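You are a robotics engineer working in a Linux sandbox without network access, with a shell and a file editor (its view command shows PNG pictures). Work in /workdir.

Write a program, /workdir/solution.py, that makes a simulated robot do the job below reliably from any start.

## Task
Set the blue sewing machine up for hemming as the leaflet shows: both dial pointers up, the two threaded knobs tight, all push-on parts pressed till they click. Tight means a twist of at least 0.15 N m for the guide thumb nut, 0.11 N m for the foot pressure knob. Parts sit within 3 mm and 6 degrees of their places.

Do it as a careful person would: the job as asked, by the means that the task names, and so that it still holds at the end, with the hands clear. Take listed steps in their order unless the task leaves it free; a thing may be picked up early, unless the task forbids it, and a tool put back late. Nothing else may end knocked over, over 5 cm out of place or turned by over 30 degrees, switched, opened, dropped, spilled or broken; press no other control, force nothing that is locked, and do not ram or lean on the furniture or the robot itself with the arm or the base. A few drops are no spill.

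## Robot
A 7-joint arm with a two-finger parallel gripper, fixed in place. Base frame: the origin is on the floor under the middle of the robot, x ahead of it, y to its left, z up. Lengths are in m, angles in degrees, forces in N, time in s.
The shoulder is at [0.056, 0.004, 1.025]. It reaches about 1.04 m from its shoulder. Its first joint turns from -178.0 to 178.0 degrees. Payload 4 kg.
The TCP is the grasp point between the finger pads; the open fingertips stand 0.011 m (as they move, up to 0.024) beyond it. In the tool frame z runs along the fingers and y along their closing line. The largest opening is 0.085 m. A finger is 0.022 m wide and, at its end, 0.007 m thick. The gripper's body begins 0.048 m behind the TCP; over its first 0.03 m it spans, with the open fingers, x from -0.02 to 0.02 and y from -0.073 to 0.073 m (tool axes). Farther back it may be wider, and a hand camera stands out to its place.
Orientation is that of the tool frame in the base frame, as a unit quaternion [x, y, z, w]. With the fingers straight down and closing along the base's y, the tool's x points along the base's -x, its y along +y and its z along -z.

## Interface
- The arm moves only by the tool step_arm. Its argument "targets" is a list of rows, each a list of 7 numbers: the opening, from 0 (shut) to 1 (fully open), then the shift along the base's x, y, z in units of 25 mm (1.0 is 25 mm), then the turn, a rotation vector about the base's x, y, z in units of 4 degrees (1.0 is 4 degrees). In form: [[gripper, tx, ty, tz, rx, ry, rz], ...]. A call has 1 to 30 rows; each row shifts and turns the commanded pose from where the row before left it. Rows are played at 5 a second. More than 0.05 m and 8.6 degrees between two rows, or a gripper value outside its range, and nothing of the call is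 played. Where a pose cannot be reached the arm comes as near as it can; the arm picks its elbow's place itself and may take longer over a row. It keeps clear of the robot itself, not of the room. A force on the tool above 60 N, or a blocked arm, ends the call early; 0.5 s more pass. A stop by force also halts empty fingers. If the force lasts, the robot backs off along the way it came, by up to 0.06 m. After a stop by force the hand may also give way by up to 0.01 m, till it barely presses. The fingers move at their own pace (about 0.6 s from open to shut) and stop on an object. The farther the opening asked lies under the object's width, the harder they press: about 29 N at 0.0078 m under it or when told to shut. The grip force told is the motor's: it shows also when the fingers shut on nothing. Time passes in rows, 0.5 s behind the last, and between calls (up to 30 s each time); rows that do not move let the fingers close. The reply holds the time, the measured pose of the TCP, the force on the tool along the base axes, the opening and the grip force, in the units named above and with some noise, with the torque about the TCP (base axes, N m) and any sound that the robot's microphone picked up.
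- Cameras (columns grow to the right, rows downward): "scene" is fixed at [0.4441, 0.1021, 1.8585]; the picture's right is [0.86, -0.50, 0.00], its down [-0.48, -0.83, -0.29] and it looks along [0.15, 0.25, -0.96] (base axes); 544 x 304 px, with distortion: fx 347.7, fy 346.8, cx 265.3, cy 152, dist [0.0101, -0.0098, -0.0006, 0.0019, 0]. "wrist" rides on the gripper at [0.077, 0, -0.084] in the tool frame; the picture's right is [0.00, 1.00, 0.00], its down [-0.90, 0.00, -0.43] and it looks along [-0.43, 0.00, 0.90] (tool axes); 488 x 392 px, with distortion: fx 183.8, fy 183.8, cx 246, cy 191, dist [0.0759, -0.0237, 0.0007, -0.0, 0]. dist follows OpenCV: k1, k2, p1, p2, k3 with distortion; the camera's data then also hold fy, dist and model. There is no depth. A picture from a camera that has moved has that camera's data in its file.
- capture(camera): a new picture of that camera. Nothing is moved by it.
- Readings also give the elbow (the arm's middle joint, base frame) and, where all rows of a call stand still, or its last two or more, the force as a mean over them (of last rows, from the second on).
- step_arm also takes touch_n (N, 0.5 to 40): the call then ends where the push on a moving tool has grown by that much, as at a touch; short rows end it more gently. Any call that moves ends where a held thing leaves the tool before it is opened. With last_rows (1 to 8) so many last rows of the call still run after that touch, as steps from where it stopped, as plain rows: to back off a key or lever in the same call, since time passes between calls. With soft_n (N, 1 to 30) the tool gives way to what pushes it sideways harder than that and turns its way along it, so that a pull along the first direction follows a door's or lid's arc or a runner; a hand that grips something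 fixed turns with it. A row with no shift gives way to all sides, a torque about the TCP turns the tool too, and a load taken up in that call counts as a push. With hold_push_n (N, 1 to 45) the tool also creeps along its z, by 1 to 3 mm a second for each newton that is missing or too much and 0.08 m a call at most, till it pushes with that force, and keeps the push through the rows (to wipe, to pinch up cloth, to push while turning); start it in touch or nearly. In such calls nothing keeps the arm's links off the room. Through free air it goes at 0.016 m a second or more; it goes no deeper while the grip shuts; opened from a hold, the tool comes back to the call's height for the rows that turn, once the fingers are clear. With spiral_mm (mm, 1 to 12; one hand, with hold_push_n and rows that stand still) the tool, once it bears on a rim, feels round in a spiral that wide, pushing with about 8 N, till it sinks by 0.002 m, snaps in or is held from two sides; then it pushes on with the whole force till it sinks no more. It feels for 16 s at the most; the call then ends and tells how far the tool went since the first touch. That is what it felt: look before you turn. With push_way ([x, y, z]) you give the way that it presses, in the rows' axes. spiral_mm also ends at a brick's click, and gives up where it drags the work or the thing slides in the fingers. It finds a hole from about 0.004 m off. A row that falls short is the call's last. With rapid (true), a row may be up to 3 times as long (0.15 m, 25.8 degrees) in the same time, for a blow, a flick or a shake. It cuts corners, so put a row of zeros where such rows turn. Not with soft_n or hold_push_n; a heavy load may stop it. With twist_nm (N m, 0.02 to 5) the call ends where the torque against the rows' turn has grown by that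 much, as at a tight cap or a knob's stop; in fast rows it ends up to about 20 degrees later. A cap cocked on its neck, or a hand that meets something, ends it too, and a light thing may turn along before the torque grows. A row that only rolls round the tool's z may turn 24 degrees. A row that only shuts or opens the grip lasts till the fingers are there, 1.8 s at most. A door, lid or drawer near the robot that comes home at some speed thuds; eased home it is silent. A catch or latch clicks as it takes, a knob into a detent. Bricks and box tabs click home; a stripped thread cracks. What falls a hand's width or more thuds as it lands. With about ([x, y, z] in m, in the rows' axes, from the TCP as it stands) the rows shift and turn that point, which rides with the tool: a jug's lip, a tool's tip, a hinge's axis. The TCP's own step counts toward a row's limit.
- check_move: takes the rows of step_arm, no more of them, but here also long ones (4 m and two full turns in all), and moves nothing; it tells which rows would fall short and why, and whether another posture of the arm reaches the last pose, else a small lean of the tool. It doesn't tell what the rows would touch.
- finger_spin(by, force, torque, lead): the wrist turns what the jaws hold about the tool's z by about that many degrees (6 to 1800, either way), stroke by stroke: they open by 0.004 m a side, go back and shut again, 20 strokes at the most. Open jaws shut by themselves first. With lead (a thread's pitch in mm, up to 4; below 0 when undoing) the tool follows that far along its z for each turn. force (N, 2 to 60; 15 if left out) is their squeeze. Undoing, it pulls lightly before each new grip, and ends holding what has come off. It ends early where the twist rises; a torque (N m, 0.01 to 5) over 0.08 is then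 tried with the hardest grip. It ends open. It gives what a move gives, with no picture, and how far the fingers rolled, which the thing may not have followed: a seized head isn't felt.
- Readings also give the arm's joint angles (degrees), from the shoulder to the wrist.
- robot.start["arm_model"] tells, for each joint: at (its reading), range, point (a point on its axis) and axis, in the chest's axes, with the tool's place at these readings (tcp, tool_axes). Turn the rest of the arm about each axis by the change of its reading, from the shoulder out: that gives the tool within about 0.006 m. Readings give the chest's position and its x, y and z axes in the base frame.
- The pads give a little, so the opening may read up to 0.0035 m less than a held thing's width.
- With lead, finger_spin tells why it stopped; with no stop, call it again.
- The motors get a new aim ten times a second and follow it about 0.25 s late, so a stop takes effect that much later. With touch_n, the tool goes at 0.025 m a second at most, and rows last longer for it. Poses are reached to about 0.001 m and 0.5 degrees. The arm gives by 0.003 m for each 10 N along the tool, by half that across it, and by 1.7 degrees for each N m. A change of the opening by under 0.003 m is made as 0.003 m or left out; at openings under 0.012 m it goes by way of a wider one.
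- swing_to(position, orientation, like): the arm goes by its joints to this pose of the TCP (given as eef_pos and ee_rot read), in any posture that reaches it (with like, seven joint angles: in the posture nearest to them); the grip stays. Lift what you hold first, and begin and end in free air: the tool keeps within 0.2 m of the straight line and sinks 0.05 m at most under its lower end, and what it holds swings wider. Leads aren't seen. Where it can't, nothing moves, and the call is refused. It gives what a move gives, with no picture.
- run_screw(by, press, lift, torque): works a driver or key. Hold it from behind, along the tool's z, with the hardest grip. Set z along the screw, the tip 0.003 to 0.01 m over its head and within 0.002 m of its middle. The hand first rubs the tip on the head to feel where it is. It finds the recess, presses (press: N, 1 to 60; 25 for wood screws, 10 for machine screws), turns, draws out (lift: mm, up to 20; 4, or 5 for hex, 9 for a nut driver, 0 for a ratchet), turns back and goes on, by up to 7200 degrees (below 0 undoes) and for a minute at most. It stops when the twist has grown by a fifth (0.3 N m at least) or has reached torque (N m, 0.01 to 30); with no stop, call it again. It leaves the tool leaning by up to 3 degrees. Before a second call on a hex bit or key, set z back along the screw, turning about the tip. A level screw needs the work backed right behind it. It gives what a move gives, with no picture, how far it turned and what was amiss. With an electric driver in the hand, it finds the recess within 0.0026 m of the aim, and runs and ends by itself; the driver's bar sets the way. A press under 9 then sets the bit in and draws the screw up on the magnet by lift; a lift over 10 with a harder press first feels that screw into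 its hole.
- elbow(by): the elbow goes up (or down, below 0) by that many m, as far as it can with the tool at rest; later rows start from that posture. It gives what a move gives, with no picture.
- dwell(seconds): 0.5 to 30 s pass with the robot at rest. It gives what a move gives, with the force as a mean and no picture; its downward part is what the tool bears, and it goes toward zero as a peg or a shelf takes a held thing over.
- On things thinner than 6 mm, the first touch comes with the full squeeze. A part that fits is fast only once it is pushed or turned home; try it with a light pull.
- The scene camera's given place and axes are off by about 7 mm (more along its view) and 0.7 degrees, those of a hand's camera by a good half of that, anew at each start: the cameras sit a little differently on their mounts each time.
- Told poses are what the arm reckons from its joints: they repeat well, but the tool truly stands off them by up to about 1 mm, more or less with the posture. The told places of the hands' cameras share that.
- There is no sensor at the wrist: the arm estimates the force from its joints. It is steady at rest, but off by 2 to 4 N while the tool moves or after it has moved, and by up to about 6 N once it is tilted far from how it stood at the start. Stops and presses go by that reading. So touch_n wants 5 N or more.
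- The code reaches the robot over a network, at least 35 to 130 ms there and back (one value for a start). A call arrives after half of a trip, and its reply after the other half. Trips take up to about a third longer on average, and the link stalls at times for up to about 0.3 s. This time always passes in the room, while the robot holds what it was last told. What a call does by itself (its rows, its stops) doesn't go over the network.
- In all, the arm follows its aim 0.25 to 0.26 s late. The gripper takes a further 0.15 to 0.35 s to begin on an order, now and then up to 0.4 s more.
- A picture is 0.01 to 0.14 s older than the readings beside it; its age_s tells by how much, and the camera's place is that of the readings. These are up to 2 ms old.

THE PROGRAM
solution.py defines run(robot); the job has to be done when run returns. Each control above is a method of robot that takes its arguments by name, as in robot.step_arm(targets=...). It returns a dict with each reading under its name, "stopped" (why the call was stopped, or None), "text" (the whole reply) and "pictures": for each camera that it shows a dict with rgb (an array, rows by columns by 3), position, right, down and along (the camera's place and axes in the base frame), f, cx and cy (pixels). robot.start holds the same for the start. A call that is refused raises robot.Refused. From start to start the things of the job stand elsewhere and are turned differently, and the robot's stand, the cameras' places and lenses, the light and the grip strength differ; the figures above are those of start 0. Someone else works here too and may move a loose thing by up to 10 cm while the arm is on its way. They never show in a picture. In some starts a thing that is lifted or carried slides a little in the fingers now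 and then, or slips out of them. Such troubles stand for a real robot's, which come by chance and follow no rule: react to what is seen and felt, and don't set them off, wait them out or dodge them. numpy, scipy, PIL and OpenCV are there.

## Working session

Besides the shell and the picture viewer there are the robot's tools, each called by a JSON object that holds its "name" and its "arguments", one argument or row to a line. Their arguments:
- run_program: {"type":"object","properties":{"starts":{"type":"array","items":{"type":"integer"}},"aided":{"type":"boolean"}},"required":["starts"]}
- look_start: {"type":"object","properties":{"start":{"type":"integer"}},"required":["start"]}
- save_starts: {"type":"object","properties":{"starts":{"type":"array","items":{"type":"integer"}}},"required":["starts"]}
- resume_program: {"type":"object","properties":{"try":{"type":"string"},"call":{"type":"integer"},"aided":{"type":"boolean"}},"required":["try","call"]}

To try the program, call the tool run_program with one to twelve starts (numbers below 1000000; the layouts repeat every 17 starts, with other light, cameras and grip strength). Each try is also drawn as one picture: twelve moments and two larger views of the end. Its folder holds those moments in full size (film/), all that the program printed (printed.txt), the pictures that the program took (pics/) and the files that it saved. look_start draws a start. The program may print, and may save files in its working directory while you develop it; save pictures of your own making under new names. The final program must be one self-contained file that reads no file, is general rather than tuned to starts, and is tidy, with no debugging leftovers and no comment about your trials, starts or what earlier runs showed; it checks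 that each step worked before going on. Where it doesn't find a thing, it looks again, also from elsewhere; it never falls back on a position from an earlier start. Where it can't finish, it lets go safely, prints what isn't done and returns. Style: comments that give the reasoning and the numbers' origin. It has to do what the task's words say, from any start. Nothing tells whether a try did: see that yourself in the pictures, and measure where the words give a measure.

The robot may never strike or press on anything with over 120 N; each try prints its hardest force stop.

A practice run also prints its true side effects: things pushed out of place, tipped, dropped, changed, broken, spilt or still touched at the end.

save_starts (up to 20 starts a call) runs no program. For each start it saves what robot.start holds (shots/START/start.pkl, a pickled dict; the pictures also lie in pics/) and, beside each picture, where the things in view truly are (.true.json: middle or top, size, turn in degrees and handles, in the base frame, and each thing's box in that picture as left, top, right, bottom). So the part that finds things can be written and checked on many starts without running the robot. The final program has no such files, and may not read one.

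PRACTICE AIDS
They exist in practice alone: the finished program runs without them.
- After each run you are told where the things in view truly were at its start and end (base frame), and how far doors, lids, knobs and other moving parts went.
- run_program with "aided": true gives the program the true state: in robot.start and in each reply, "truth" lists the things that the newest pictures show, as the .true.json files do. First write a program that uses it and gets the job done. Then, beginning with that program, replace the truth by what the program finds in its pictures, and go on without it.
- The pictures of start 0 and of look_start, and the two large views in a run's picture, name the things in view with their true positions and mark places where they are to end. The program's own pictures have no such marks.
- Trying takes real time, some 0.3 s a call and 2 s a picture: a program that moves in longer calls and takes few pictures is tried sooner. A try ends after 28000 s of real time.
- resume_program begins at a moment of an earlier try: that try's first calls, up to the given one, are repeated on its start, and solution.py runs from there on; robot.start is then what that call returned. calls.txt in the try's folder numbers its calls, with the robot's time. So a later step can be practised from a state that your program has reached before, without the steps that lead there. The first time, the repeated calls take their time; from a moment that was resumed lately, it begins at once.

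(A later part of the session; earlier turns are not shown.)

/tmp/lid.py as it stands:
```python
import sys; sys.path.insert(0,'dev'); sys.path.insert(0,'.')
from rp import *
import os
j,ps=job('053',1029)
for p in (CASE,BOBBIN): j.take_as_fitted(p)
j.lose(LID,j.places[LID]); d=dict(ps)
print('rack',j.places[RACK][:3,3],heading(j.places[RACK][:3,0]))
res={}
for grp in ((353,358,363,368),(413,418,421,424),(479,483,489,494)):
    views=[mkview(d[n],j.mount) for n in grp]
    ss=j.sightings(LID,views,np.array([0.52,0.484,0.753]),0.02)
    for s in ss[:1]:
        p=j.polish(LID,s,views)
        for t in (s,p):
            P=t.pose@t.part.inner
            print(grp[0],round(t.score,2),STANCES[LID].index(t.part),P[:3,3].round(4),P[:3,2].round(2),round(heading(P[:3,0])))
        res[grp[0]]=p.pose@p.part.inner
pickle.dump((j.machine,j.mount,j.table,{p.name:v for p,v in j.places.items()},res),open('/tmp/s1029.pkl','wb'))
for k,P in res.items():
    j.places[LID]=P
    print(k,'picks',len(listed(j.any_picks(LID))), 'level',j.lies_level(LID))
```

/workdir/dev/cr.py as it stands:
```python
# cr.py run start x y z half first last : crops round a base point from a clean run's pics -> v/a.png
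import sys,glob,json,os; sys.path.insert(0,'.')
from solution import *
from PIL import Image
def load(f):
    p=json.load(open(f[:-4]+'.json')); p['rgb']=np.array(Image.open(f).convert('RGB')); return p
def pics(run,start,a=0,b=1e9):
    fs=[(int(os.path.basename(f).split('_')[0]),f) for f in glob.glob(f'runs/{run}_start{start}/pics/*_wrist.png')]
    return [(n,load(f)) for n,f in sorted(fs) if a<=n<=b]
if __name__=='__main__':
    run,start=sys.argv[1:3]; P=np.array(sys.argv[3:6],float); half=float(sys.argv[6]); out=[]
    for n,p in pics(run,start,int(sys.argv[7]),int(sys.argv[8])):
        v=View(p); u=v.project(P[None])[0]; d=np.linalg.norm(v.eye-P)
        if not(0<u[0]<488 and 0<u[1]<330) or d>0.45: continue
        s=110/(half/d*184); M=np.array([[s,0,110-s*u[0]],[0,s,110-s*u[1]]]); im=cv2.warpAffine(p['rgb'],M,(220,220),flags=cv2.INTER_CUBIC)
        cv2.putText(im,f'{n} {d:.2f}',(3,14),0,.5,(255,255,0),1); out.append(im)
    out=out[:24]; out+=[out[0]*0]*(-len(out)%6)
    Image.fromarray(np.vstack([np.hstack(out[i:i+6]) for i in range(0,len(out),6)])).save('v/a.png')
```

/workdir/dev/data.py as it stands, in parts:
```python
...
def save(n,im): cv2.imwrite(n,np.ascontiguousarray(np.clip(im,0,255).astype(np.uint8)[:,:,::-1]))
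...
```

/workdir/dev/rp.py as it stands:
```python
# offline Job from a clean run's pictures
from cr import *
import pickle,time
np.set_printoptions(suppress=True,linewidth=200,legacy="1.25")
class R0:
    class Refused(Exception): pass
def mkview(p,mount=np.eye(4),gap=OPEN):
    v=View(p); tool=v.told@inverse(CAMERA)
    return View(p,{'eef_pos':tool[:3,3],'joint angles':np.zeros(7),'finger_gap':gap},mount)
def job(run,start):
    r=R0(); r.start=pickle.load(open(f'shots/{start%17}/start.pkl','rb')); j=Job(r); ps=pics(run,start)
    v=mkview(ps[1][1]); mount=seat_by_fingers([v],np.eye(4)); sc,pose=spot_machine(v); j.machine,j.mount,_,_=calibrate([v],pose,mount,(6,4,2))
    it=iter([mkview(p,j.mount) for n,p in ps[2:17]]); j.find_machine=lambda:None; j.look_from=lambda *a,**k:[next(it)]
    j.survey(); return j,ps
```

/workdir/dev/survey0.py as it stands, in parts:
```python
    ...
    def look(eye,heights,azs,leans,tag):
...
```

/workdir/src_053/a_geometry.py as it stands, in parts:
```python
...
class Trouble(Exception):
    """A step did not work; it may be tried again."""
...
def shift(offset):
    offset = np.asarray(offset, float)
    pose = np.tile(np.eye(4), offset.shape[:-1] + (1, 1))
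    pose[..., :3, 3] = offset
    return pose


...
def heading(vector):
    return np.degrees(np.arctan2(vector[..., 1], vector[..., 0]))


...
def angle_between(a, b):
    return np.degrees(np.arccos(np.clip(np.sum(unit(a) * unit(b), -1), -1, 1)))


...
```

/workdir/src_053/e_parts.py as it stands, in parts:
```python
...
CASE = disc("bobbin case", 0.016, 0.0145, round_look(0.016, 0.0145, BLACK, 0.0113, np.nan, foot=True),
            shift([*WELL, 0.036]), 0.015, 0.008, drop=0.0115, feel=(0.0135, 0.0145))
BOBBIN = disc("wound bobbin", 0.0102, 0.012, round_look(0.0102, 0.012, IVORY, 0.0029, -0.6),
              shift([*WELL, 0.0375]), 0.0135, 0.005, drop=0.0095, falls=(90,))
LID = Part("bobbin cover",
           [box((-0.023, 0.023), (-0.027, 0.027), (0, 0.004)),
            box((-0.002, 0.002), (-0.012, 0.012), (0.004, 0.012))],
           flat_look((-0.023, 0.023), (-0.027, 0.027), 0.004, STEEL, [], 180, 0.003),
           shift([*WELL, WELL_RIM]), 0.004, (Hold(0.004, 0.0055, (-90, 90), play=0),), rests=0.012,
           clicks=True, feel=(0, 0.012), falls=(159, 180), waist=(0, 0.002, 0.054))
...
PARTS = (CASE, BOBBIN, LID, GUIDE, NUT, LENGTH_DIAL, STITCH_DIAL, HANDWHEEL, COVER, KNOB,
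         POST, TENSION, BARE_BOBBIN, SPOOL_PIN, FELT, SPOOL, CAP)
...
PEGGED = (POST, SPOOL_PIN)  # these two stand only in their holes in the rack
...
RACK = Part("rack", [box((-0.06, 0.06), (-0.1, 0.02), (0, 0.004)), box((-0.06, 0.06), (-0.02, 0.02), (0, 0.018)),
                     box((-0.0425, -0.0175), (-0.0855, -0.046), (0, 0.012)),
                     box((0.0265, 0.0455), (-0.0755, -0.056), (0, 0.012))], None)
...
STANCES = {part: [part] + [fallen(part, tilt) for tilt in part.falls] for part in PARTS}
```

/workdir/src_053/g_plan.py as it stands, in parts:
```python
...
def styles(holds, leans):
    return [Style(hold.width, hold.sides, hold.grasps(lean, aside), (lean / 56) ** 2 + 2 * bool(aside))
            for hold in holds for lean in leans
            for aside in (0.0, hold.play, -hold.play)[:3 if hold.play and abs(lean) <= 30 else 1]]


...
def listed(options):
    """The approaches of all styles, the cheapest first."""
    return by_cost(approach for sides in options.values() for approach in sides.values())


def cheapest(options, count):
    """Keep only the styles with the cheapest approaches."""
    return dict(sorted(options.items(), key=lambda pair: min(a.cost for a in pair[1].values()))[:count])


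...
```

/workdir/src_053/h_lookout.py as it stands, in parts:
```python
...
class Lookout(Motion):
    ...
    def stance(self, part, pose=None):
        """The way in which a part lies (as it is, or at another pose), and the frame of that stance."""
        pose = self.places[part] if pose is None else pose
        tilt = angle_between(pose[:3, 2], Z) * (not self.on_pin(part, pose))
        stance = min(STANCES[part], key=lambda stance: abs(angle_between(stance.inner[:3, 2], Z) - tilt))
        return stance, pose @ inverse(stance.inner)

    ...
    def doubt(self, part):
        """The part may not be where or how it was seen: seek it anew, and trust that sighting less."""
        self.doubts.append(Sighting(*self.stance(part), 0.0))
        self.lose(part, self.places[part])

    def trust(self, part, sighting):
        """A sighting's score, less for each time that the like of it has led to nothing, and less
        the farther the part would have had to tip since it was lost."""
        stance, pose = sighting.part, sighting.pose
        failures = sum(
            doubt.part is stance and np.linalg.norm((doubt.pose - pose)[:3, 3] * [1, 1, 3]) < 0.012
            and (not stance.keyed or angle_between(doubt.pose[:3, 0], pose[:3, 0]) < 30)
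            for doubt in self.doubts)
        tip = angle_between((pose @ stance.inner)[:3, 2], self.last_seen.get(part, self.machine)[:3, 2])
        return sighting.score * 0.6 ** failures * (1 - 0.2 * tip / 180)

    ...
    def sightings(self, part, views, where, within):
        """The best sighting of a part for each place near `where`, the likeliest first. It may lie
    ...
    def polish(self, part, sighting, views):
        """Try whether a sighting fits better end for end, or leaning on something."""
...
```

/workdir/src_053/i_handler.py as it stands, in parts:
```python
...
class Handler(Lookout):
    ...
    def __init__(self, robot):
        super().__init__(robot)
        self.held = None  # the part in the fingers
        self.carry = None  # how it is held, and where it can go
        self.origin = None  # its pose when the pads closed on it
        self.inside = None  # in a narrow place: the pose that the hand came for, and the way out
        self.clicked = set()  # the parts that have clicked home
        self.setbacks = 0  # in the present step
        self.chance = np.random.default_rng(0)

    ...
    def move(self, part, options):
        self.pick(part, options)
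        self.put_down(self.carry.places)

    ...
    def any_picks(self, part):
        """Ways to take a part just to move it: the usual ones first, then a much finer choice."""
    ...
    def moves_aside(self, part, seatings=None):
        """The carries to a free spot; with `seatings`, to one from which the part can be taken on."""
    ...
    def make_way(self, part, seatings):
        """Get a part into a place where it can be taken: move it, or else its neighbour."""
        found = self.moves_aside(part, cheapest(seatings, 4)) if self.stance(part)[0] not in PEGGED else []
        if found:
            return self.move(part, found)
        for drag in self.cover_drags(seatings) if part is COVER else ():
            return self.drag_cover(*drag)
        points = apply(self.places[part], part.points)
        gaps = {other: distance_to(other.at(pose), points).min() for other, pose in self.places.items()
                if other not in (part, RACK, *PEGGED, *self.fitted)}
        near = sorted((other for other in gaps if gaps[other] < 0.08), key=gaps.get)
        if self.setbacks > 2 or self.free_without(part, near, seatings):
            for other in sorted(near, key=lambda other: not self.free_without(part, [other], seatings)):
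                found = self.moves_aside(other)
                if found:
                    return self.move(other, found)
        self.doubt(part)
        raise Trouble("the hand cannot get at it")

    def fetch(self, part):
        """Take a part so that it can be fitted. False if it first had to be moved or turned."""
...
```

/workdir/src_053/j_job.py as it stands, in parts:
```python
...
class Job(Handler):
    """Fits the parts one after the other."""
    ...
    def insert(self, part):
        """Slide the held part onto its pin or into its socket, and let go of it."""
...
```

View /workdir/v/a.png

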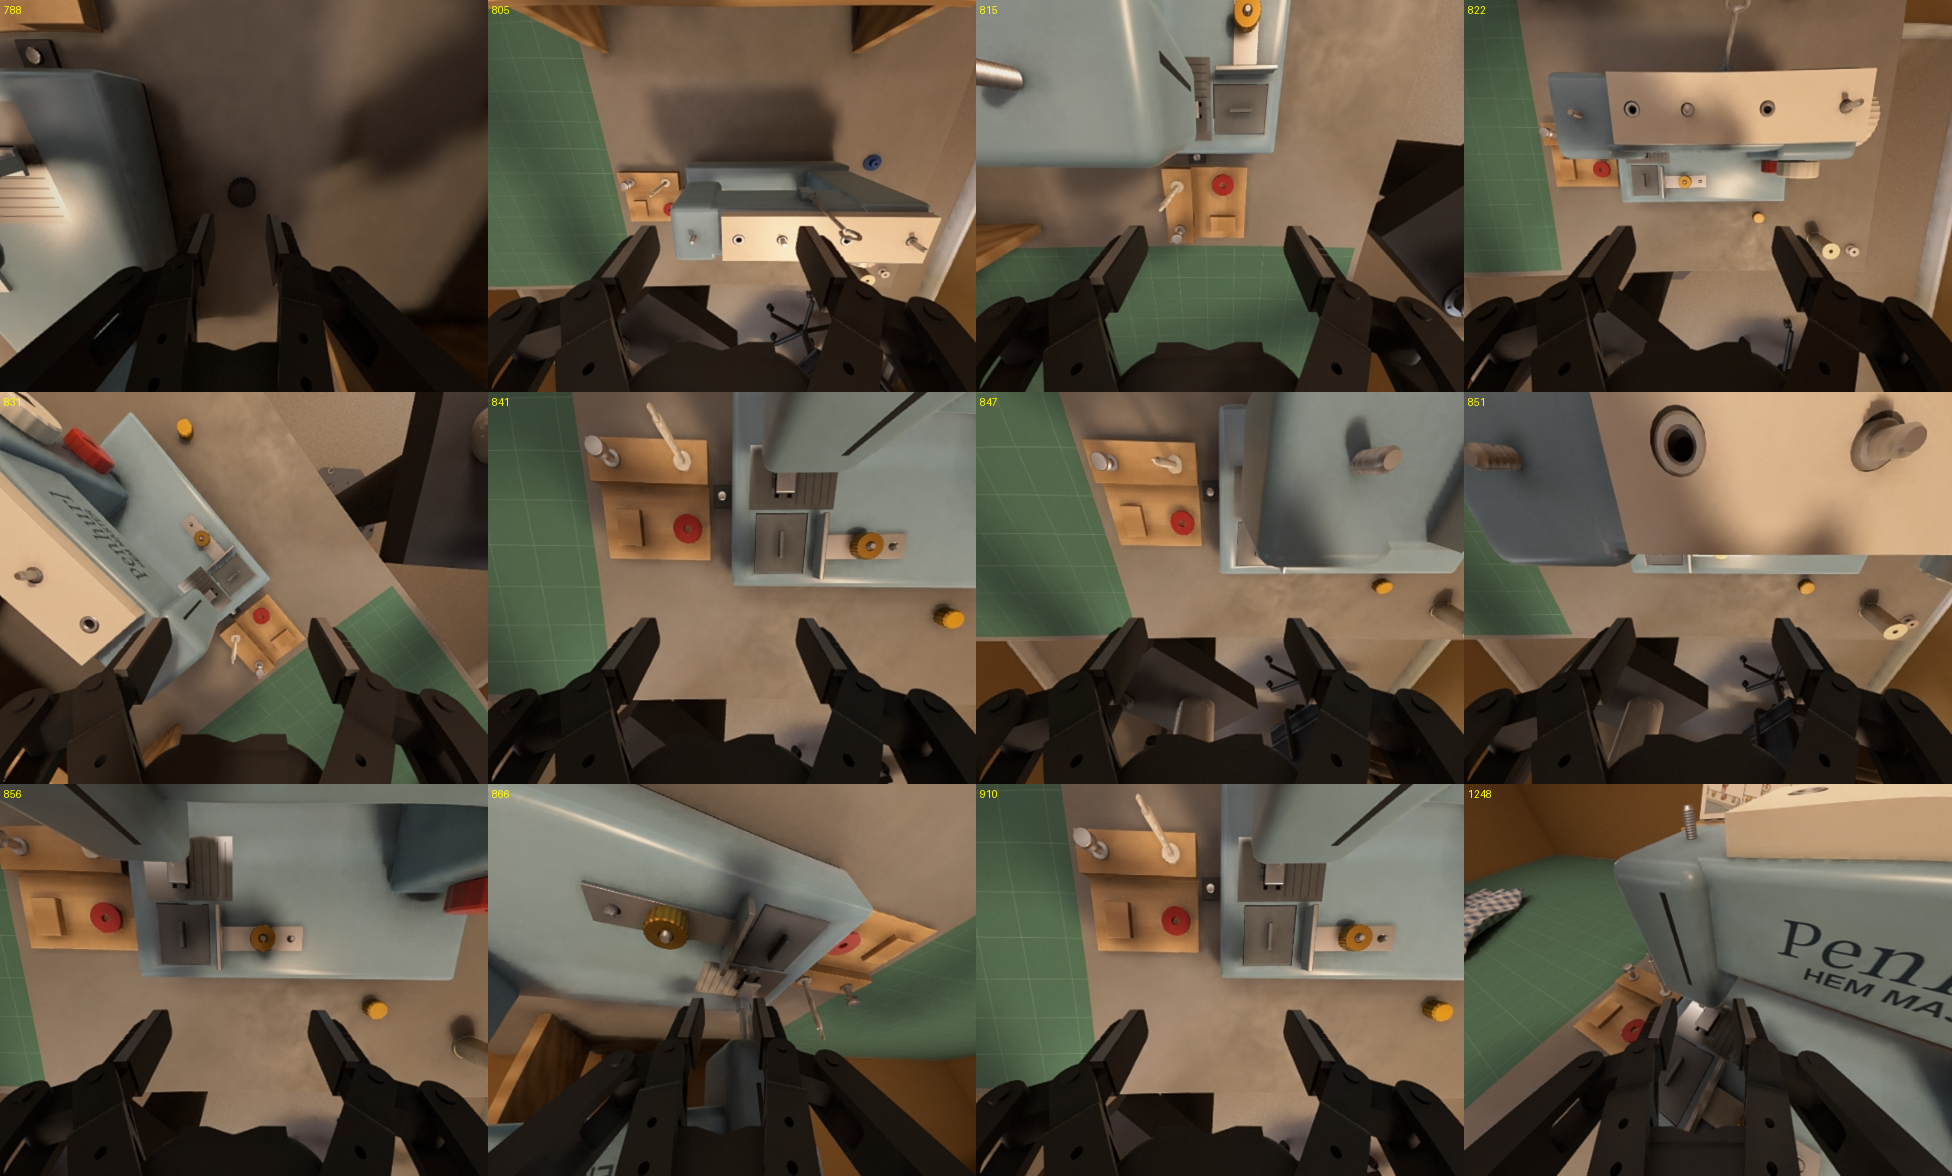

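```bash
cd /workdir && cat src/g_plan.py src/b_model.py; sleep 20; cat /tmp/lid.out
```

```text
# ------------------------------------------------------------ choosing grips

HOVER = 0.055  # from this far over a part the wrist camera sees it beyond the fingertips
STANDOFF = 0.025  # a held part waits this far before its pin or socket
# How much wider than the part the fingers open. A close look tells its place to about 2 mm.
PICK_PLAY, TIGHT_PLAY, RELEASE_PLAY = 0.01, 0.008, 0.005


@dataclass(eq=False)
class Style:
    """How the hand stands on a part: its pose for each side from which it may come."""
    width: float
    sides: tuple
    grasps: np.ndarray
    cost: float = 0.0


@dataclass
class Approach:
    """The hand coming in on a straight line."""
    cost: float
    tool: np.ndarray  # its pose at the end
    way: np.ndarray  # from there back to the beginning
    gap: float  # between the fingers
    posture: np.ndarray  # the joints at the beginning


@dataclass
class Carry:
    """One way to take a part, with the approaches by which it can then be delivered."""
    width: float
    grasp: np.ndarray  # the tool in the frame of the part, once that is between the pads
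    pick: Approach
    places: list  # the cheapest first
    askew: bool = False  # whether the part has jammed between the pads at an unknown angle

    @property
    def cost(self):
        return self.pick.cost + self.places[0].cost


def styles(holds, leans):
    return [Style(hold.width, hold.sides, hold.grasps(lean, aside), (lean / 56) ** 2 + 2 * bool(aside))
            for hold in holds for lean in leans
            for aside in (0.0, hold.play, -hold.play)[:3 if hold.play and abs(lean) <= 30 else 1]]


def spun(grasp, width):
    """The style of a grip that is already given, turned all round about z."""
    return Style(width, ALL_ROUND, turn(Z, np.array(ALL_ROUND, float)) @ grasp)


def approaches(motion, solids, frame, distance, play, choice, roll=0.0):
    """For each style and each side, the approach down the z of a part's frame, if there is one.
    Those that leave the hand little room, or have failed, cost more. With `roll`, one finger goes lower."""
    near = [solid for solid in solids[1:] if solid.distance(frame[:3, 3]) < 0.2 + distance]
    found = {}
    for style in choice:
        gap = style.width + play
        tips, body = cloud(fingers(gap), 0.006), cloud(hand_body(gap))
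        pads = shift((fingertip(gap) - 0.005) * Z)
        grasps = style.grasps @ pads @ turn(X, roll) @ inverse(pads)
        ways = np.stack([frame @ shift(share * distance * Z) @ grasps for share in (1, 0.5, 0)], 1)
        q, costs = motion.rate(solids, ways)
        for k in np.flatnonzero(np.isfinite(costs)):
            room = distance_to(near + solids[:1], apply(ways[k], body)).min() - 0.003
            if room >= 0:
                room = min(room, distance_to(near + solids[:bool(roll)], apply(ways[k], tips)).min() + 0.0005)
            if room >= 0:
                cost = (costs[k] + style.cost + bool(roll)
                        + np.interp(room, (0, 0.002, 0.006, 0.012), (5, 2, 0.75, 0))
                        + 3 * sum(apart(ways[k, -1], tool) < 0.004 for tool in motion.dead_ends))
                found.setdefault(style, {})[k] = Approach(cost, ways[k, -1], distance * frame[:3, 2], gap, q[k])
    return found


def by_cost(things):
    return sorted(things, key=lambda thing: thing.cost)


def listed(options):
    """The approaches of all styles, the cheapest first."""
    return by_cost(approach for sides in options.values() for approach in sides.values())


def cheapest(options, count):
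    """Keep only the styles with the cheapest approaches."""
    return dict(sorted(options.items(), key=lambda pair: min(a.cost for a in pair[1].values()))[:count])


def carries(part, picks, places):
    """Join the approaches at both ends, the cheapest first. A part may be taken from one side
    and delivered from another if it looks the same after that turn."""
    found = []
    for style in (style for style in picks if style in places):
        joined = [Carry(style.width, inverse(part.inner) @ style.grasps[a], pick,
                        by_cost(place for b, place in places[style].items()
                                if (style.sides[b] - style.sides[a]) % (part.look.turns or 1) == 0))
                  for a, pick in picks[style].items()]
        found += by_cost(carry for carry in joined if carry.places)[:3]
    return by_cost(found)


# -------------------------------------------------------------- the machine
# Its frame: on the table under the middle of the black patch on top,
# x towards the handwheel, y towards the leaflet.

BED, TOP = 0.055, 0.205
FRONT, RIGHT = -0.0432, 0.108  # the faces of the column
WELL, WELL_RIM = (-0.1425, -0.0785), 0.051
STUD = (-0.0705, -0.081)  # for the hem guide and its nut
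KNOB_STUD = (-0.1425, -0.0027)
COVER_HOLES = (-0.092, -0.045, 0.023, 0.088)
DIAL_X, UPPER_SHAFT, LOWER_SHAFT = 0.0755, 0.1655, 0.098

MACHINE = [
    box((-0.189, 0.113), (-0.123, 0.044), (0, WELL_RIM)),  # the bed, and its rim round the recess
    box((-0.189, -0.166), (-0.123, 0.044), (0, BED)),
    box((-0.119, 0.113), (-0.123, 0.044), (0, BED)),
    box((-0.166, -0.119), (-0.123, -0.1063), (0, BED)),
    box((-0.166, -0.119), (-0.0507, 0.044), (0, BED)),
    box((-0.21, 0.134), (-0.05, -0.025), (0, 0.008)),  # the lugs that bolt it down
    box((-0.169, -0.113), (FRONT, 0.034), (0.085, TOP)),  # head
    box((-0.153, -0.132), (-0.034, 0.005), (BED, 0.085)),  # presser foot
    box((-0.113, 0.042), (-0.034, 0.034), (0.135, TOP)),  # arm
    box((0.042, RIGHT), (FRONT, 0.037), (BED, TOP)),  # column
]
FITTINGS = [
    box((-0.021, -0.003), (0.034, 0.048), (0.166, 0.274)),  # thread hook
    box((RIGHT, 0.131), (-0.009, 0.001), (UPPER_SHAFT - 0.005, UPPER_SHAFT + 0.005)),
    cylinder(0.004, (BED, 0.071), *STUD),
    cylinder(0.004, (TOP, 0.216), *KNOB_STUD),
    *(cylinder(0.006, (TOP, top), x) for x, top in zip(COVER_HOLES, (0.217, 0.225, 0.217, 0.231))),
    *(box((DIAL_X - 0.004, DIAL_X + 0.004), (-0.058, FRONT), (z - 0.004, z + 0.004))
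      for z in (UPPER_SHAFT, LOWER_SHAFT)),
]
# The leaflet, its stand and the wall, with 5 mm of play in where they stand.
FURNITURE = [
    box((-0.339, 0.135), (0.214, 0.5), (0.152, 0.171)),
    box((-0.326, -0.3), (0.22, 0.5), (0, 0.155)),
    box((0.096, 0.122), (0.22, 0.5), (0, 0.155)),
    box((-0.32, 0.114), (0, 0.335), (-0.03, 0.008)).placed(shift([0, 0.251, 0.17]) @ turn(X, 54.0)),
    box((-1.0, 1.0), (0.45, 0.8), (0, 1.2)),
]
```

```bash
cd /workdir && cat /tmp/lid.out; python3 - <<'E'
from PIL import Image,ImageDraw
ns=[(866,(180,120,340,260)),(1248,(170,160,330,300)),(1418,(170,160,330,300)),(841,(230,20,390,160)),(856,(120,20,280,160)),(1128,(120,20,280,160))]
W=Image.new('RGB',(640*3,560*2))
for i,(n,b) in enumerate(ns):
    im=Image.open(f'runs/053_start1033/pics/{n}_wrist.png').convert('RGB').crop(b).resize((640,560),Image.BICUBIC); ImageDraw.Draw(im).text((4,4),str(n),fill=(255,255,0)); W.paste(im,(640*(i%3),560*(i//3)))
W.save('v/a.png')
ns=[1150,1156,1164,1171,1177,1182,1189,1194,1198,1206,1214,1075]
W=Image.new('RGB',(488*4,392*3))
for i,n in enumerate(ns):
    im=Image.open(f'runs/053_start1033/pics/{n}_wrist.png').convert('RGB'); ImageDraw.Draw(im).text((4,4),str(n),fill=(255,255,0)); W.paste(im,(488*(i%4),392*(i//4)))
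W.save('v/b.png')
E
grep -n -B12 -A6 "1293\." runs/053_start1033/calls.txt | head -40
```

```text
739-739 1276.2 s swing_to
740-740 1278.4 s swing_to
741-741 1279.2 s step_arm
742-742 1280.0 s step_arm
743-743 1281.2 s step_arm
744-744 1282.3 s dwell
745-745 1282.4 s capture
746-746 1284.8 s swing_to
747-747 1287.0 s swing_to
748-748 1289.1 s swing_to
749-749 1291.2 s swing_to
750-750 1292.3 s step_arm
751:751 1293.1 s step_arm
752:752 1293.9 s step_arm
753-753 1295.0 s dwell
754-754 1295.1 s capture
755-755 1296.6 s step_arm
756-756 1299.0 s swing_to
757-757 1301.3 s swing_to
758-758 1303.8 s swing_to
```

View /workdir/v/a.png

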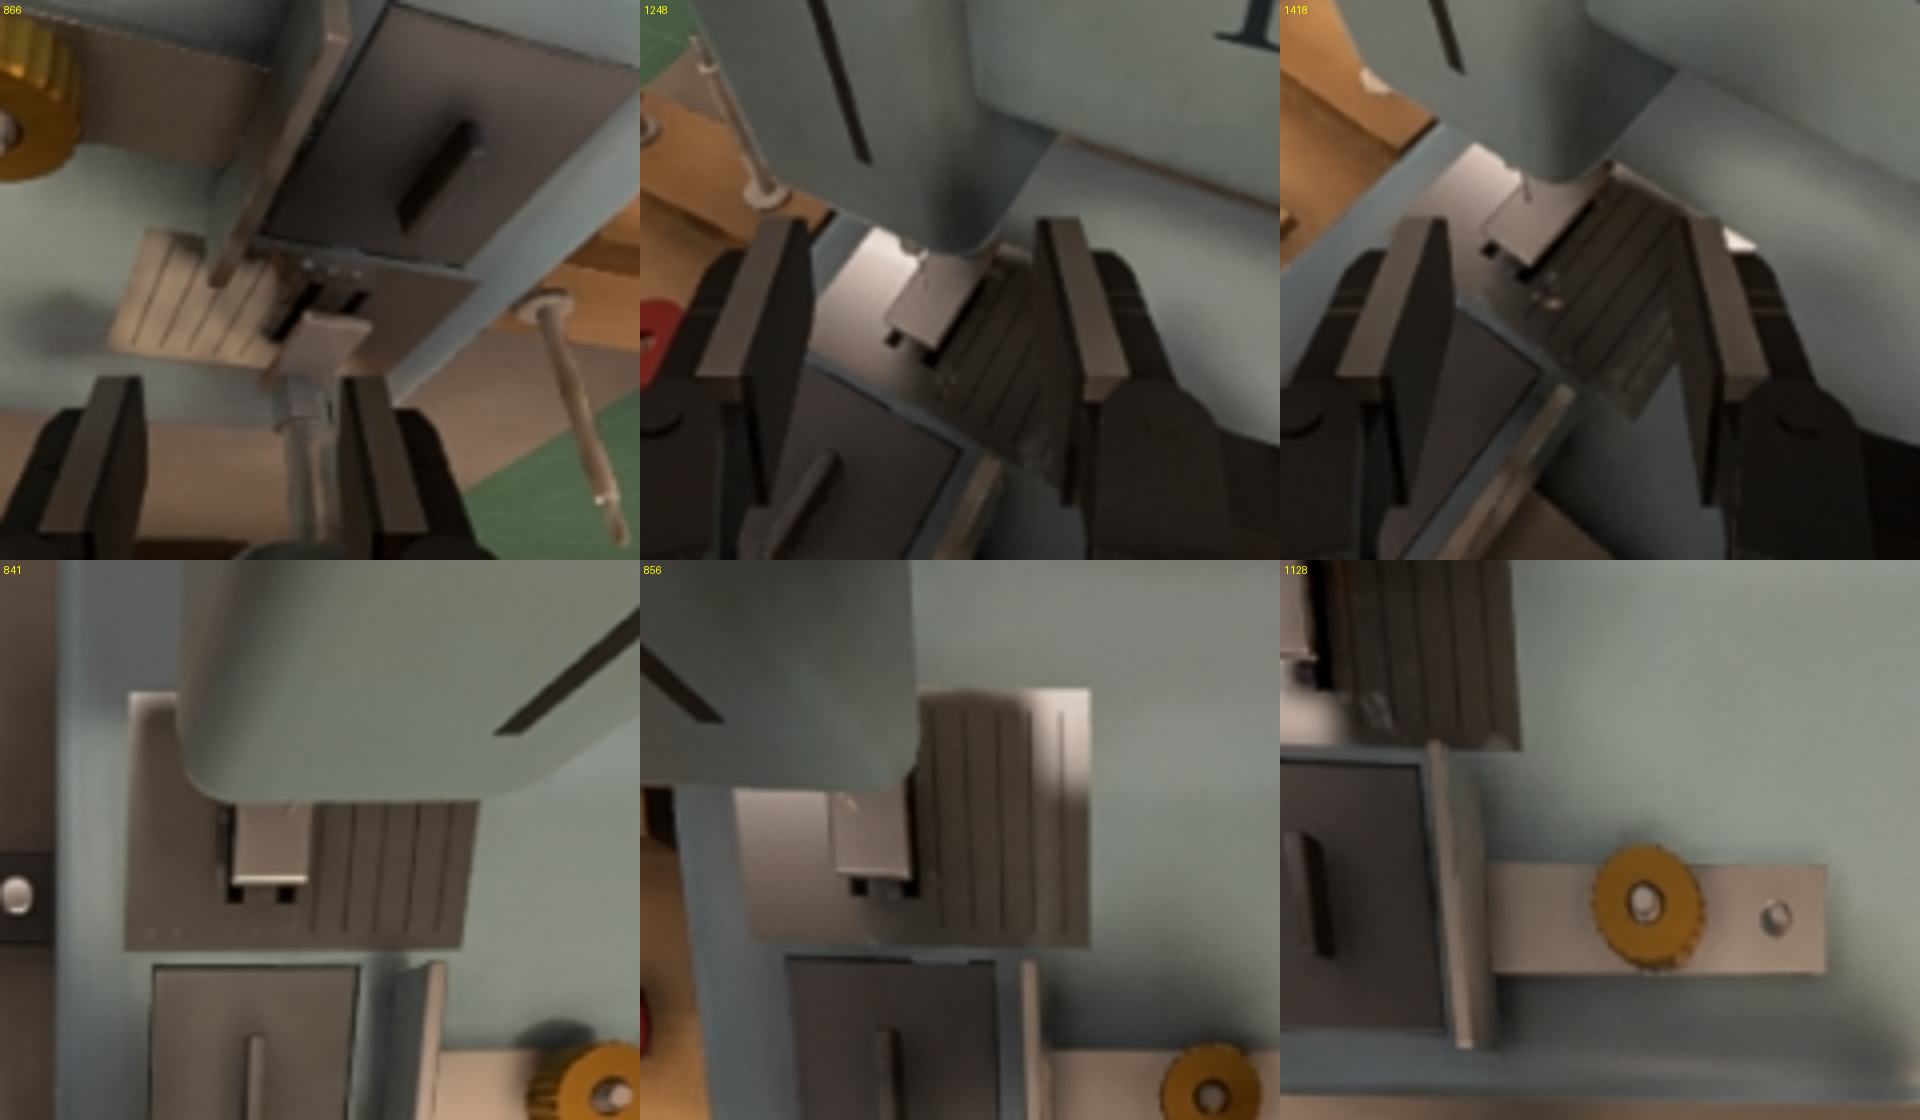

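View /workdir/v/b.png

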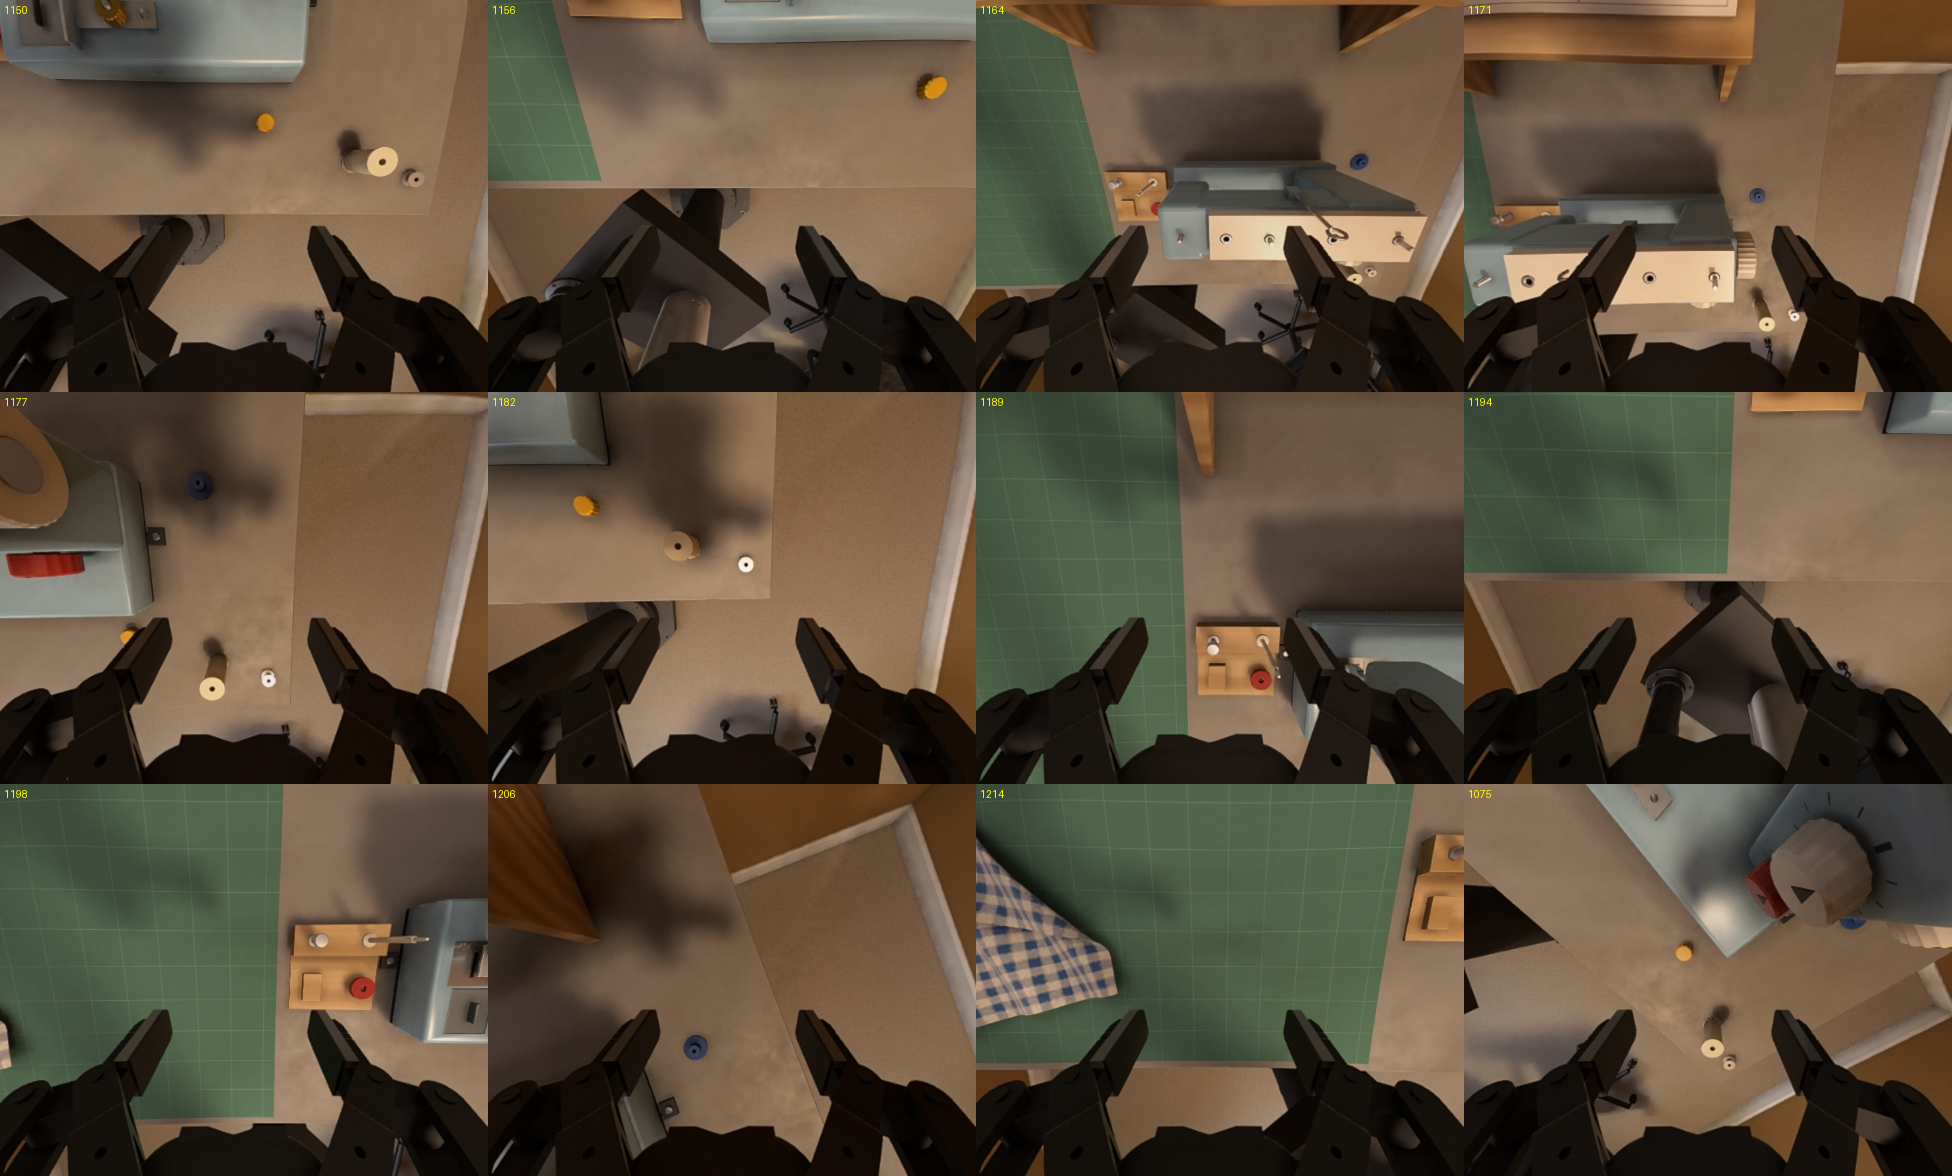

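```bash
cd /workdir && for i in $(seq 1 60); do pgrep -f /tmp/lid.py >/dev/null || break; sleep 2; done; cat /tmp/lid.out; sed -n '280,470p' runs/053_start1029/calls.txt | awk '{printf "%s:%s:%s ", $1,$2,substr($4,1,4)}'
```

```text
rack [0.61467492 0.45375586 0.73871955] -96.68863517901923
353 0.48 2 [0.5095 0.4813 0.7507] [-0. -0. -1.] 82
353 0.66 2 [0.508  0.4812 0.7519] [ 0.3   0.13 -0.95] 84
413 0.46 0 [0.5148 0.4826 0.7427] [0. 0. 1.] -96
413 0.66 0 [0.5183 0.4821 0.7469] [-0.3  -0.04  0.95] -97
479 0.43 0 [0.5166 0.4857 0.7427] [0. 0. 1.] -85
479 0.7 0 [0.5213 0.4854 0.7455] [-0.32 -0.01  0.95] -87
353 picks 7 level False
413 picks 12 level False
479 picks 11 level False
280:432.8:swin 281:435.2:swin 282:437.6:swin 283:440.0:swin 284:442.5:swin 285:443.9:step 286:445.0:dwel 287:445.1:capt 288:446.9:swin 289:448.6:swin 290:449.4:step 291:450.1:step 292:451.4:dwel 293:451.5:capt 294:453.9:swin 295:456.1:swin 296:456.9:step 297:457.7:step 298:458.8:dwel 299:458.9:capt 300:461.4:swin 301:463.6:swin 302:464.4:step 303:465.2:step 304:466.2:dwel 305:466.3:capt 306:482.5:swin 307:484.2:swin 308:485.0:step 309:485.8:step 310:486.9:dwel 311:487.0:capt 312:489.4:swin 313:490.1:step 314:490.9:step 315:492.0:dwel 316:492.1:capt 317:495.2:swin 318:496.0:step 319:496.8:step 320:497.9:dwel 321:498.0:capt 322:500.6:swin 323:501.4:step 324:502.2:step 325:503.2:dwel 326:503.3:capt 327:512.3:step 328:515.0:swin 329:517.3:swin 330:519.6:swin 331:520.4:step 332:521.2:step 333:522.3:dwel 334:522.4:capt 335:524.7:step 336:525.5:step 337:526.9:step 338:529.1:step 339:530.3:step 340:531.5:step 341:533.8:swin 342:535.9:swin 343:537.9:swin 344:538.7:step 345:539.6:step 346:540.8:step 347:541.9:dwel 348:542.0:capt 349:543.9:swin 350:545.5:swin 351:546.6:dwel 352:546.7:capt 353:549.3:swin 354:551.4:swin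 355:552.4:step 356:553.1:step 357:554.2:dwel 358:554.3:capt 359:557.0:swin 360:559.4:swin 361:560.1:step 362:560.9:step 363:562.0:dwel 364:562.1:capt 365:582.9:swin 366:584.8:swin 367:585.9:dwel 368:585.9:capt 369:588.4:swin 370:589.2:step 371:590.0:step 372:591.1:dwel 373:591.2:capt 374:594.5:swin 375:595.6:dwel 376:595.7:capt 377:598.8:swin 378:599.9:dwel 379:600.0:capt 380:611.3:step 381:614.1:swin 382:616.5:swin 383:618.9:swin 384:621.3:swin 385:623.7:swin 386:626.1:swin 387:628.5:swin 388:629.3:step 389:630.4:dwel 390:630.5:capt 391:633.6:step 392:634.4:step 393:635.8:step 394:637.2:step 395:638.8:step 396:640.0:step 397:642.6:swin 398:644.9:swin 399:647.2:swin 400:649.5:swin 401:651.9:swin 402:654.2:swin 403:656.5:swin 404:657.4:step 405:658.2:step 406:659.8:step 407:660.9:dwel 408:661.0:capt 409:663.0:swin 410:664.7:swin 411:665.5:step 412:666.6:dwel 413:666.7:capt 414:669.2:swin 415:671.5:swin 416:672.3:step 417:673.4:dwel 418:673.5:capt 419:676.1:swin 420:678.4:swin 421:680.6:swin 422:682.8:swin 423:683.8:step 424:684.6:step 425:685.4:step 426:686.4:dwel 427:686.5:capt 428:705.4:swin 429:707.5:swin 430:708.5:dwel 431:708.6:capt 432:711.1:swin 433:711.9:step 434:713.0:dwel 435:713.1:capt 436:716.4:swin 437:717.2:step 438:718.0:step 439:719.1:dwel 440:719.2:capt 441:721.6:swin 442:722.4:step 443:723.2:step 444:724.3:dwel 445:724.4:capt 446:751.2:step 447:754.0:swin 448:756.5:swin 449:759.0:swin 450:761.6:swin 451:764.1:swin 452:766.6:swin 453:767.4:step 454:768.2:step 455:769.3:dwel 456:769.4:capt 457:771.7:step 458:772.5:step 459:773.7:step 460:775.6:step 461:778.4:step 462:780.4:swin 463:781.1:step 464:782.4:step 465:783.1:step 466:785.1:step 467:786.6:step 468:787.8:step 469:809.6:swin 470:812.2:swin 
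```

```bash
cd /workdir && export OMP_NUM_THREADS=1 OPENBLAS_NUM_THREADS=1; cat > /tmp/lid2.py <<'E'
import sys; sys.path.insert(0,'dev'); sys.path.insert(0,'.')
from rp import *
m,mount,table,places,res=pickle.load(open('/tmp/s1029.pkl','rb'))
r=R0(); r.start=pickle.load(open(f'shots/{1029%17}/start.pkl','rb')); j=Job(r)
j.machine,j.mount,j.table=m,mount,table
j.places={p:places[p.name] for p in PARTS+(RACK,) if p.name in places}; j.fitted=[CASE,BOBBIN]
d=dict(pics('053',1029,340,500))
if sys.argv[1]=='seq':
    j.last_seen[LID]=shift([0.53,0.485,0.8])
    for grp in ((353,358,363,368),(413,418,421,424),(479,483,489,494),(479,483,489,494),(479,483,489,494)):
        views=[mkview(d[n],j.mount) for n in grp]
        s=j.sightings(LID,views,np.array([0.52,0.484,0.753]),0.012)[0]
        t=j.polish(LID,s,views); P=t.pose@t.part.inner
        j.places[LID]=P
        print(grp[0],round(s.score,2),round(t.score,2),STANCES[LID].index(t.part),STANCES[LID].index(j.stance(LID)[0]),P[:3,3].round(4),P[:3,2].round(2),round(heading(P[:3,0])),'picks',len(listed(j.any_picks(LID))),flush=True)
        j.doubt(LID)
else:
    seatings=j.seatings(LID,styles(LID.holds[:1],LID.leans))
    for k in (479,413):
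        j.places[LID]=res[k]; t=time.time()
        f=j.moves_aside(LID,cheapest(seatings,4))
        print(k,len(f),[round(c.cost,1) for c in f[:4]],time.time()-t,flush=True)
E
(timeout 150 python3 /tmp/lid2.py seq > /tmp/a.out 2>&1 &); timeout 150 python3 /tmp/lid2.py mv; for i in $(seq 1 60); do pgrep -f "lid2.py seq" >/dev/null || break; sleep 1; done; cat /tmp/a.out
```

```text
479 11 [0.7, 0.7, 0.9, 0.9] 0.9726159572601318
413 12 [0.4, 0.4, 0.5, 0.5] 1.0415599346160889
353 0.48 0.66 2 1 [0.508  0.4812 0.7519] [ 0.3   0.13 -0.95] 84 picks 7
413 0.44 0.65 2 1 [0.5164 0.482  0.7518] [ 0.38  0.06 -0.92] -97 picks 6
479 0.47 0.59 2 1 [0.5191 0.4855 0.7518] [ 0.4   0.08 -0.91] -86 picks 8
479 0.47 0.59 2 1 [0.5191 0.4855 0.7518] [ 0.4   0.08 -0.91] -86 picks 8
479 0.47 0.59 2 1 [0.5191 0.4855 0.7518] [ 0.4   0.08 -0.91] -86 picks 8
```

```bash
cd /workdir && export OMP_NUM_THREADS=1 OPENBLAS_NUM_THREADS=1; grep -n "class Sighting" -A14 src/f_*.py; python3 - <<'E'
def sub(f,a,b):
    s=open(f).read(); assert s.count(a)==1,(f,a,s.count(a)); open(f,'w').write(s.replace(a,b))
sub('src/h_lookout.py','''        stance, pose = sighting.part, sighting.pose
        failures = sum(
            doubt.part is stance and np.linalg.norm((doubt.pose - pose)[:3, 3] * [1, 1, 3]) < 0.012
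            and (not stance.keyed or angle_between(doubt.pose[:3, 0], pose[:3, 0]) < 30)
            for doubt in self.doubts)
        tip = angle_between((pose @ stance.inner)[:3, 2], self.last_seen.get(part, self.machine)[:3, 2])
''','''        pose, failures = sighting.pose @ sighting.part.inner, 0
        for doubt in self.doubts:
            turned, tilted = (angle_between((doubt.pose @ doubt.part.inner)[:3, k], pose[:3, k]) for k in (0, 2))
            failures += bool(doubt.part in STANCES[part] and tilted < 30
                             and np.linalg.norm((doubt.middle - sighting.middle) * [1, 1, 2]) < 0.012
                             and not (sighting.part.keyed and 30 < turned < part.look.turns - 30))
        tip = angle_between(pose[:3, 2], self.last_seen.get(part, self.machine)[:3, 2])
''')
f='src/i_handler.py'
sub(f,'''        self.setbacks = 0  # in the present step
''','''        self.shifted = []  # pairs of a part and the neighbour that was moved for its sake
        self.setbacks = 0  # in the present step
''')
sub(f,'''                if other not in (part, RACK, *PEGGED, *self.fitted)}
''','''                if other not in (part, RACK, *PEGGED, *self.fitted) and self.shifted.count((part, other)) < 2}
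''')
sub(f,'''                if found:
                    return self.move(other, found)
''','''                if found:
                    self.move(other, found)
                    return self.shifted.append((part, other))
''')
sub('src/j_job.py','''        else:
            raise Trouble("the hand cannot get at it")
        if part.twist:''','''        else:
            if part in self.places:
                self.doubt(part)
            raise Trouble("the hand cannot get at it")
        if part.twist:''')
E
dev/build.sh; (timeout 150 python3 /tmp/lid2.py seq > /tmp/a.out 2>&1 &); head -30 dev/dry.py | tail -22; for i in $(seq 1 60); do sleep 1; pgrep -f "lid2.py seq" >/dev/null || break; done; cat /tmp/a.out
```

```text
src/f_tfinder.py:23:class Sighting:
src/f_tfinder.py-24-    part: Part
src/f_tfinder.py-25-    pose: np.ndarray
src/f_tfinder.py-26-    score: float  # up to 1; see CONVINCING
src/f_tfinder.py-27-
src/f_tfinder.py-28-    @property
src/f_tfinder.py-29-    def middle(self):
src/f_tfinder.py-30-        return apply(self.pose, self.part.middle)
src/f_tfinder.py-31-
src/f_tfinder.py-32-
src/f_tfinder.py-33-class Finder:
src/f_tfinder.py-34-    """Seeks parts in a level rectangle, in one view or in many at once."""
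src/f_tfinder.py-35-
src/f_tfinder.py-36-    STEP = 0.0015
src/f_tfinder.py-37-
        s.T=s.arm.forward(s.q[None])[0][0]; s.carried=0
    def rep(s):
        s.n+=1; return {'eef_pos':s.T[:3,3].tolist(),'ee_rot':Rotation.from_matrix(s.T[:3,:3]).as_quat(),'joint angles':s.q.tolist(),'finger_gap':s.g,'wrist_force':[0,0,0],'text':'heard: snap' if s.job.held and s.job.held.clicks and s.job.inside else '','stopped':None,'time_s':s.t}
    def dwell(s,seconds): s.t+=seconds+0.3; return s.rep()
    def track(s,a):
        j=s.job
        if j.held: PATHS.append((PARTS.index(j.held),apply(inverse(j.machine),s.arm.forward(np.linspace(a,s.q,8))[0][:,:3,3])))
    def swing_to(s,position,orientation,like):
        a=s.q; s.t+=1+np.abs(np.array(like)-s.q).max()/30; s.q=np.array(like); s.T=s.arm.forward(s.q[None])[0][0]; s.track(a); return s.rep()
    def step_arm(s,targets,about=None,**k):
        for r in targets:
            r=np.array(r); assert np.linalg.norm(r[1:4])*0.025<=0.05*(3 if k.get('rapid') else 1) and np.linalg.norm(r[4:])*4<=8.6*(3 if k.get('rapid') else 1),r
            if k.get('touch_n')==7 and not s.job.held and s.g==0: r=r*(1-0.005/0.025)
            s.T[:3,3]+=r[1:4]*0.025; s.T[:3,:3]=Rotation.from_rotvec(r[4:]*4,degrees=True).as_matrix()@s.T[:3,:3]; s.t+=0.2
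            a=s.q; s.q=s.arm.refine(s.q[None],s.T[None],3)[0]; s.track(a)
        s.g=targets[-1][0]*OPEN
        if s.g==0 and s.job.w: s.g=s.job.w
        s.t+=0.7; return s.rep()
class J(Job):
    w=0
    def survey(s): pass
    def snap(s): return None
353 0.48 0.66 2 1 [0.508  0.4812 0.7519] [ 0.3   0.13 -0.95] 84 picks 7
413 0.46 0.66 0 0 [0.5183 0.4821 0.7469] [-0.3  -0.04  0.95] -97 picks 12
479 0.47 0.59 2 1 [0.5191 0.4855 0.7518] [ 0.4   0.08 -0.91] -86 picks 8
479 0.4 0.6 1 1 [0.519  0.4855 0.7518] [ 0.4   0.08 -0.91] 94 picks 7
479 0.4 0.6 1 1 [0.519  0.4855 0.7518] [ 0.4   0.08 -0.91] 94 picks 7
```

```bash
cd /workdir && export OMP_NUM_THREADS=1 OPENBLAS_NUM_THREADS=1; python3 - <<'E'
def sub(f,a,b):
    s=open(f).read(); assert s.count(a)==1,(f,a,s.count(a)); open(f,'w').write(s.replace(a,b))
sub('src/i_handler.py','''                    return self.shifted.append((part, other))
''','''                    self.shifted.append((part, other))
                    return None
''')
E
dev/build.sh; awk 'length>115 {print FILENAME": "FNR": "length}' solution.py; (timeout 110 python3 dev/dry.py 27 > /tmp/a.out 2>&1 &); timeout 110 python3 dev/dry.py 26 2>&1 | tail -4 | cut -c1-300; sleep 3; tail -4 /tmp/a.out | cut -c1-300; diff -r src_053 src; cp -r src src_054; tail -3 solution.py
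```

```text
  File "/workdir/solution.py", line 786, in align
    shown = [(view, outline_from(apply(inverse(pose), view.eye))) for view in views]
                                                      ^^^^^^^^
AttributeError: 'NoneType' object has no attribute 'eye'
  File "/workdir/solution.py", line 786, in align
    shown = [(view, outline_from(apply(inverse(pose), view.eye))) for view in views]
                                                      ^^^^^^^^
AttributeError: 'NoneType' object has no attribute 'eye'
diff -r src_053/h_lookout.py src/h_lookout.py
151,156c151,157
<         stance, pose = sighting.part, sighting.pose
<         failures = sum(
<             doubt.part is stance and np.linalg.norm((doubt.pose - pose)[:3, 3] * [1, 1, 3]) < 0.012
<             and (not stance.keyed or angle_between(doubt.pose[:3, 0], pose[:3, 0]) < 30)
<             for doubt in self.doubts)
<         tip = angle_between((pose @ stance.inner)[:3, 2], self.last_seen.get(part, self.machine)[:3, 2])
---
>         pose, failures = sighting.pose @ sighting.part.inner, 0
>         for doubt in self.doubts:
>             turned, tilted = (angle_between((doubt.pose @ doubt.part.inner)[:3, k], pose[:3, k]) for k in (0, 2))
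>             failures += bool(doubt.part in STANCES[part] and tilted < 30
>                              and np.linalg.norm((doubt.middle - sighting.middle) * [1, 1, 2]) < 0.012
>                              and not (sighting.part.keyed and 30 < turned < part.look.turns - 30))
>         tip = angle_between(pose[:3, 2], self.last_seen.get(part, self.machine)[:3, 2])
diff -r src_053/i_handler.py src/i_handler.py
23a24
>         self.shifted = []  # pairs of a part and the neighbour that was moved for its sake
332c333
<                 if other not in (part, RACK, *PEGGED, *self.fitted)}
---
>                 if other not in (part, RACK, *PEGGED, *self.fitted) and self.shifted.count((part, other)) < 2}
338c339,341
<                     return self.move(other, found)
---
>                     self.move(other, found)
>                     self.shifted.append((part, other))
>                     return None
diff -r src_053/j_job.py src/j_job.py
218a219,220
>             if part in self.places:
>                 self.doubt(part)

def run(robot):
    Job(robot).run()
```

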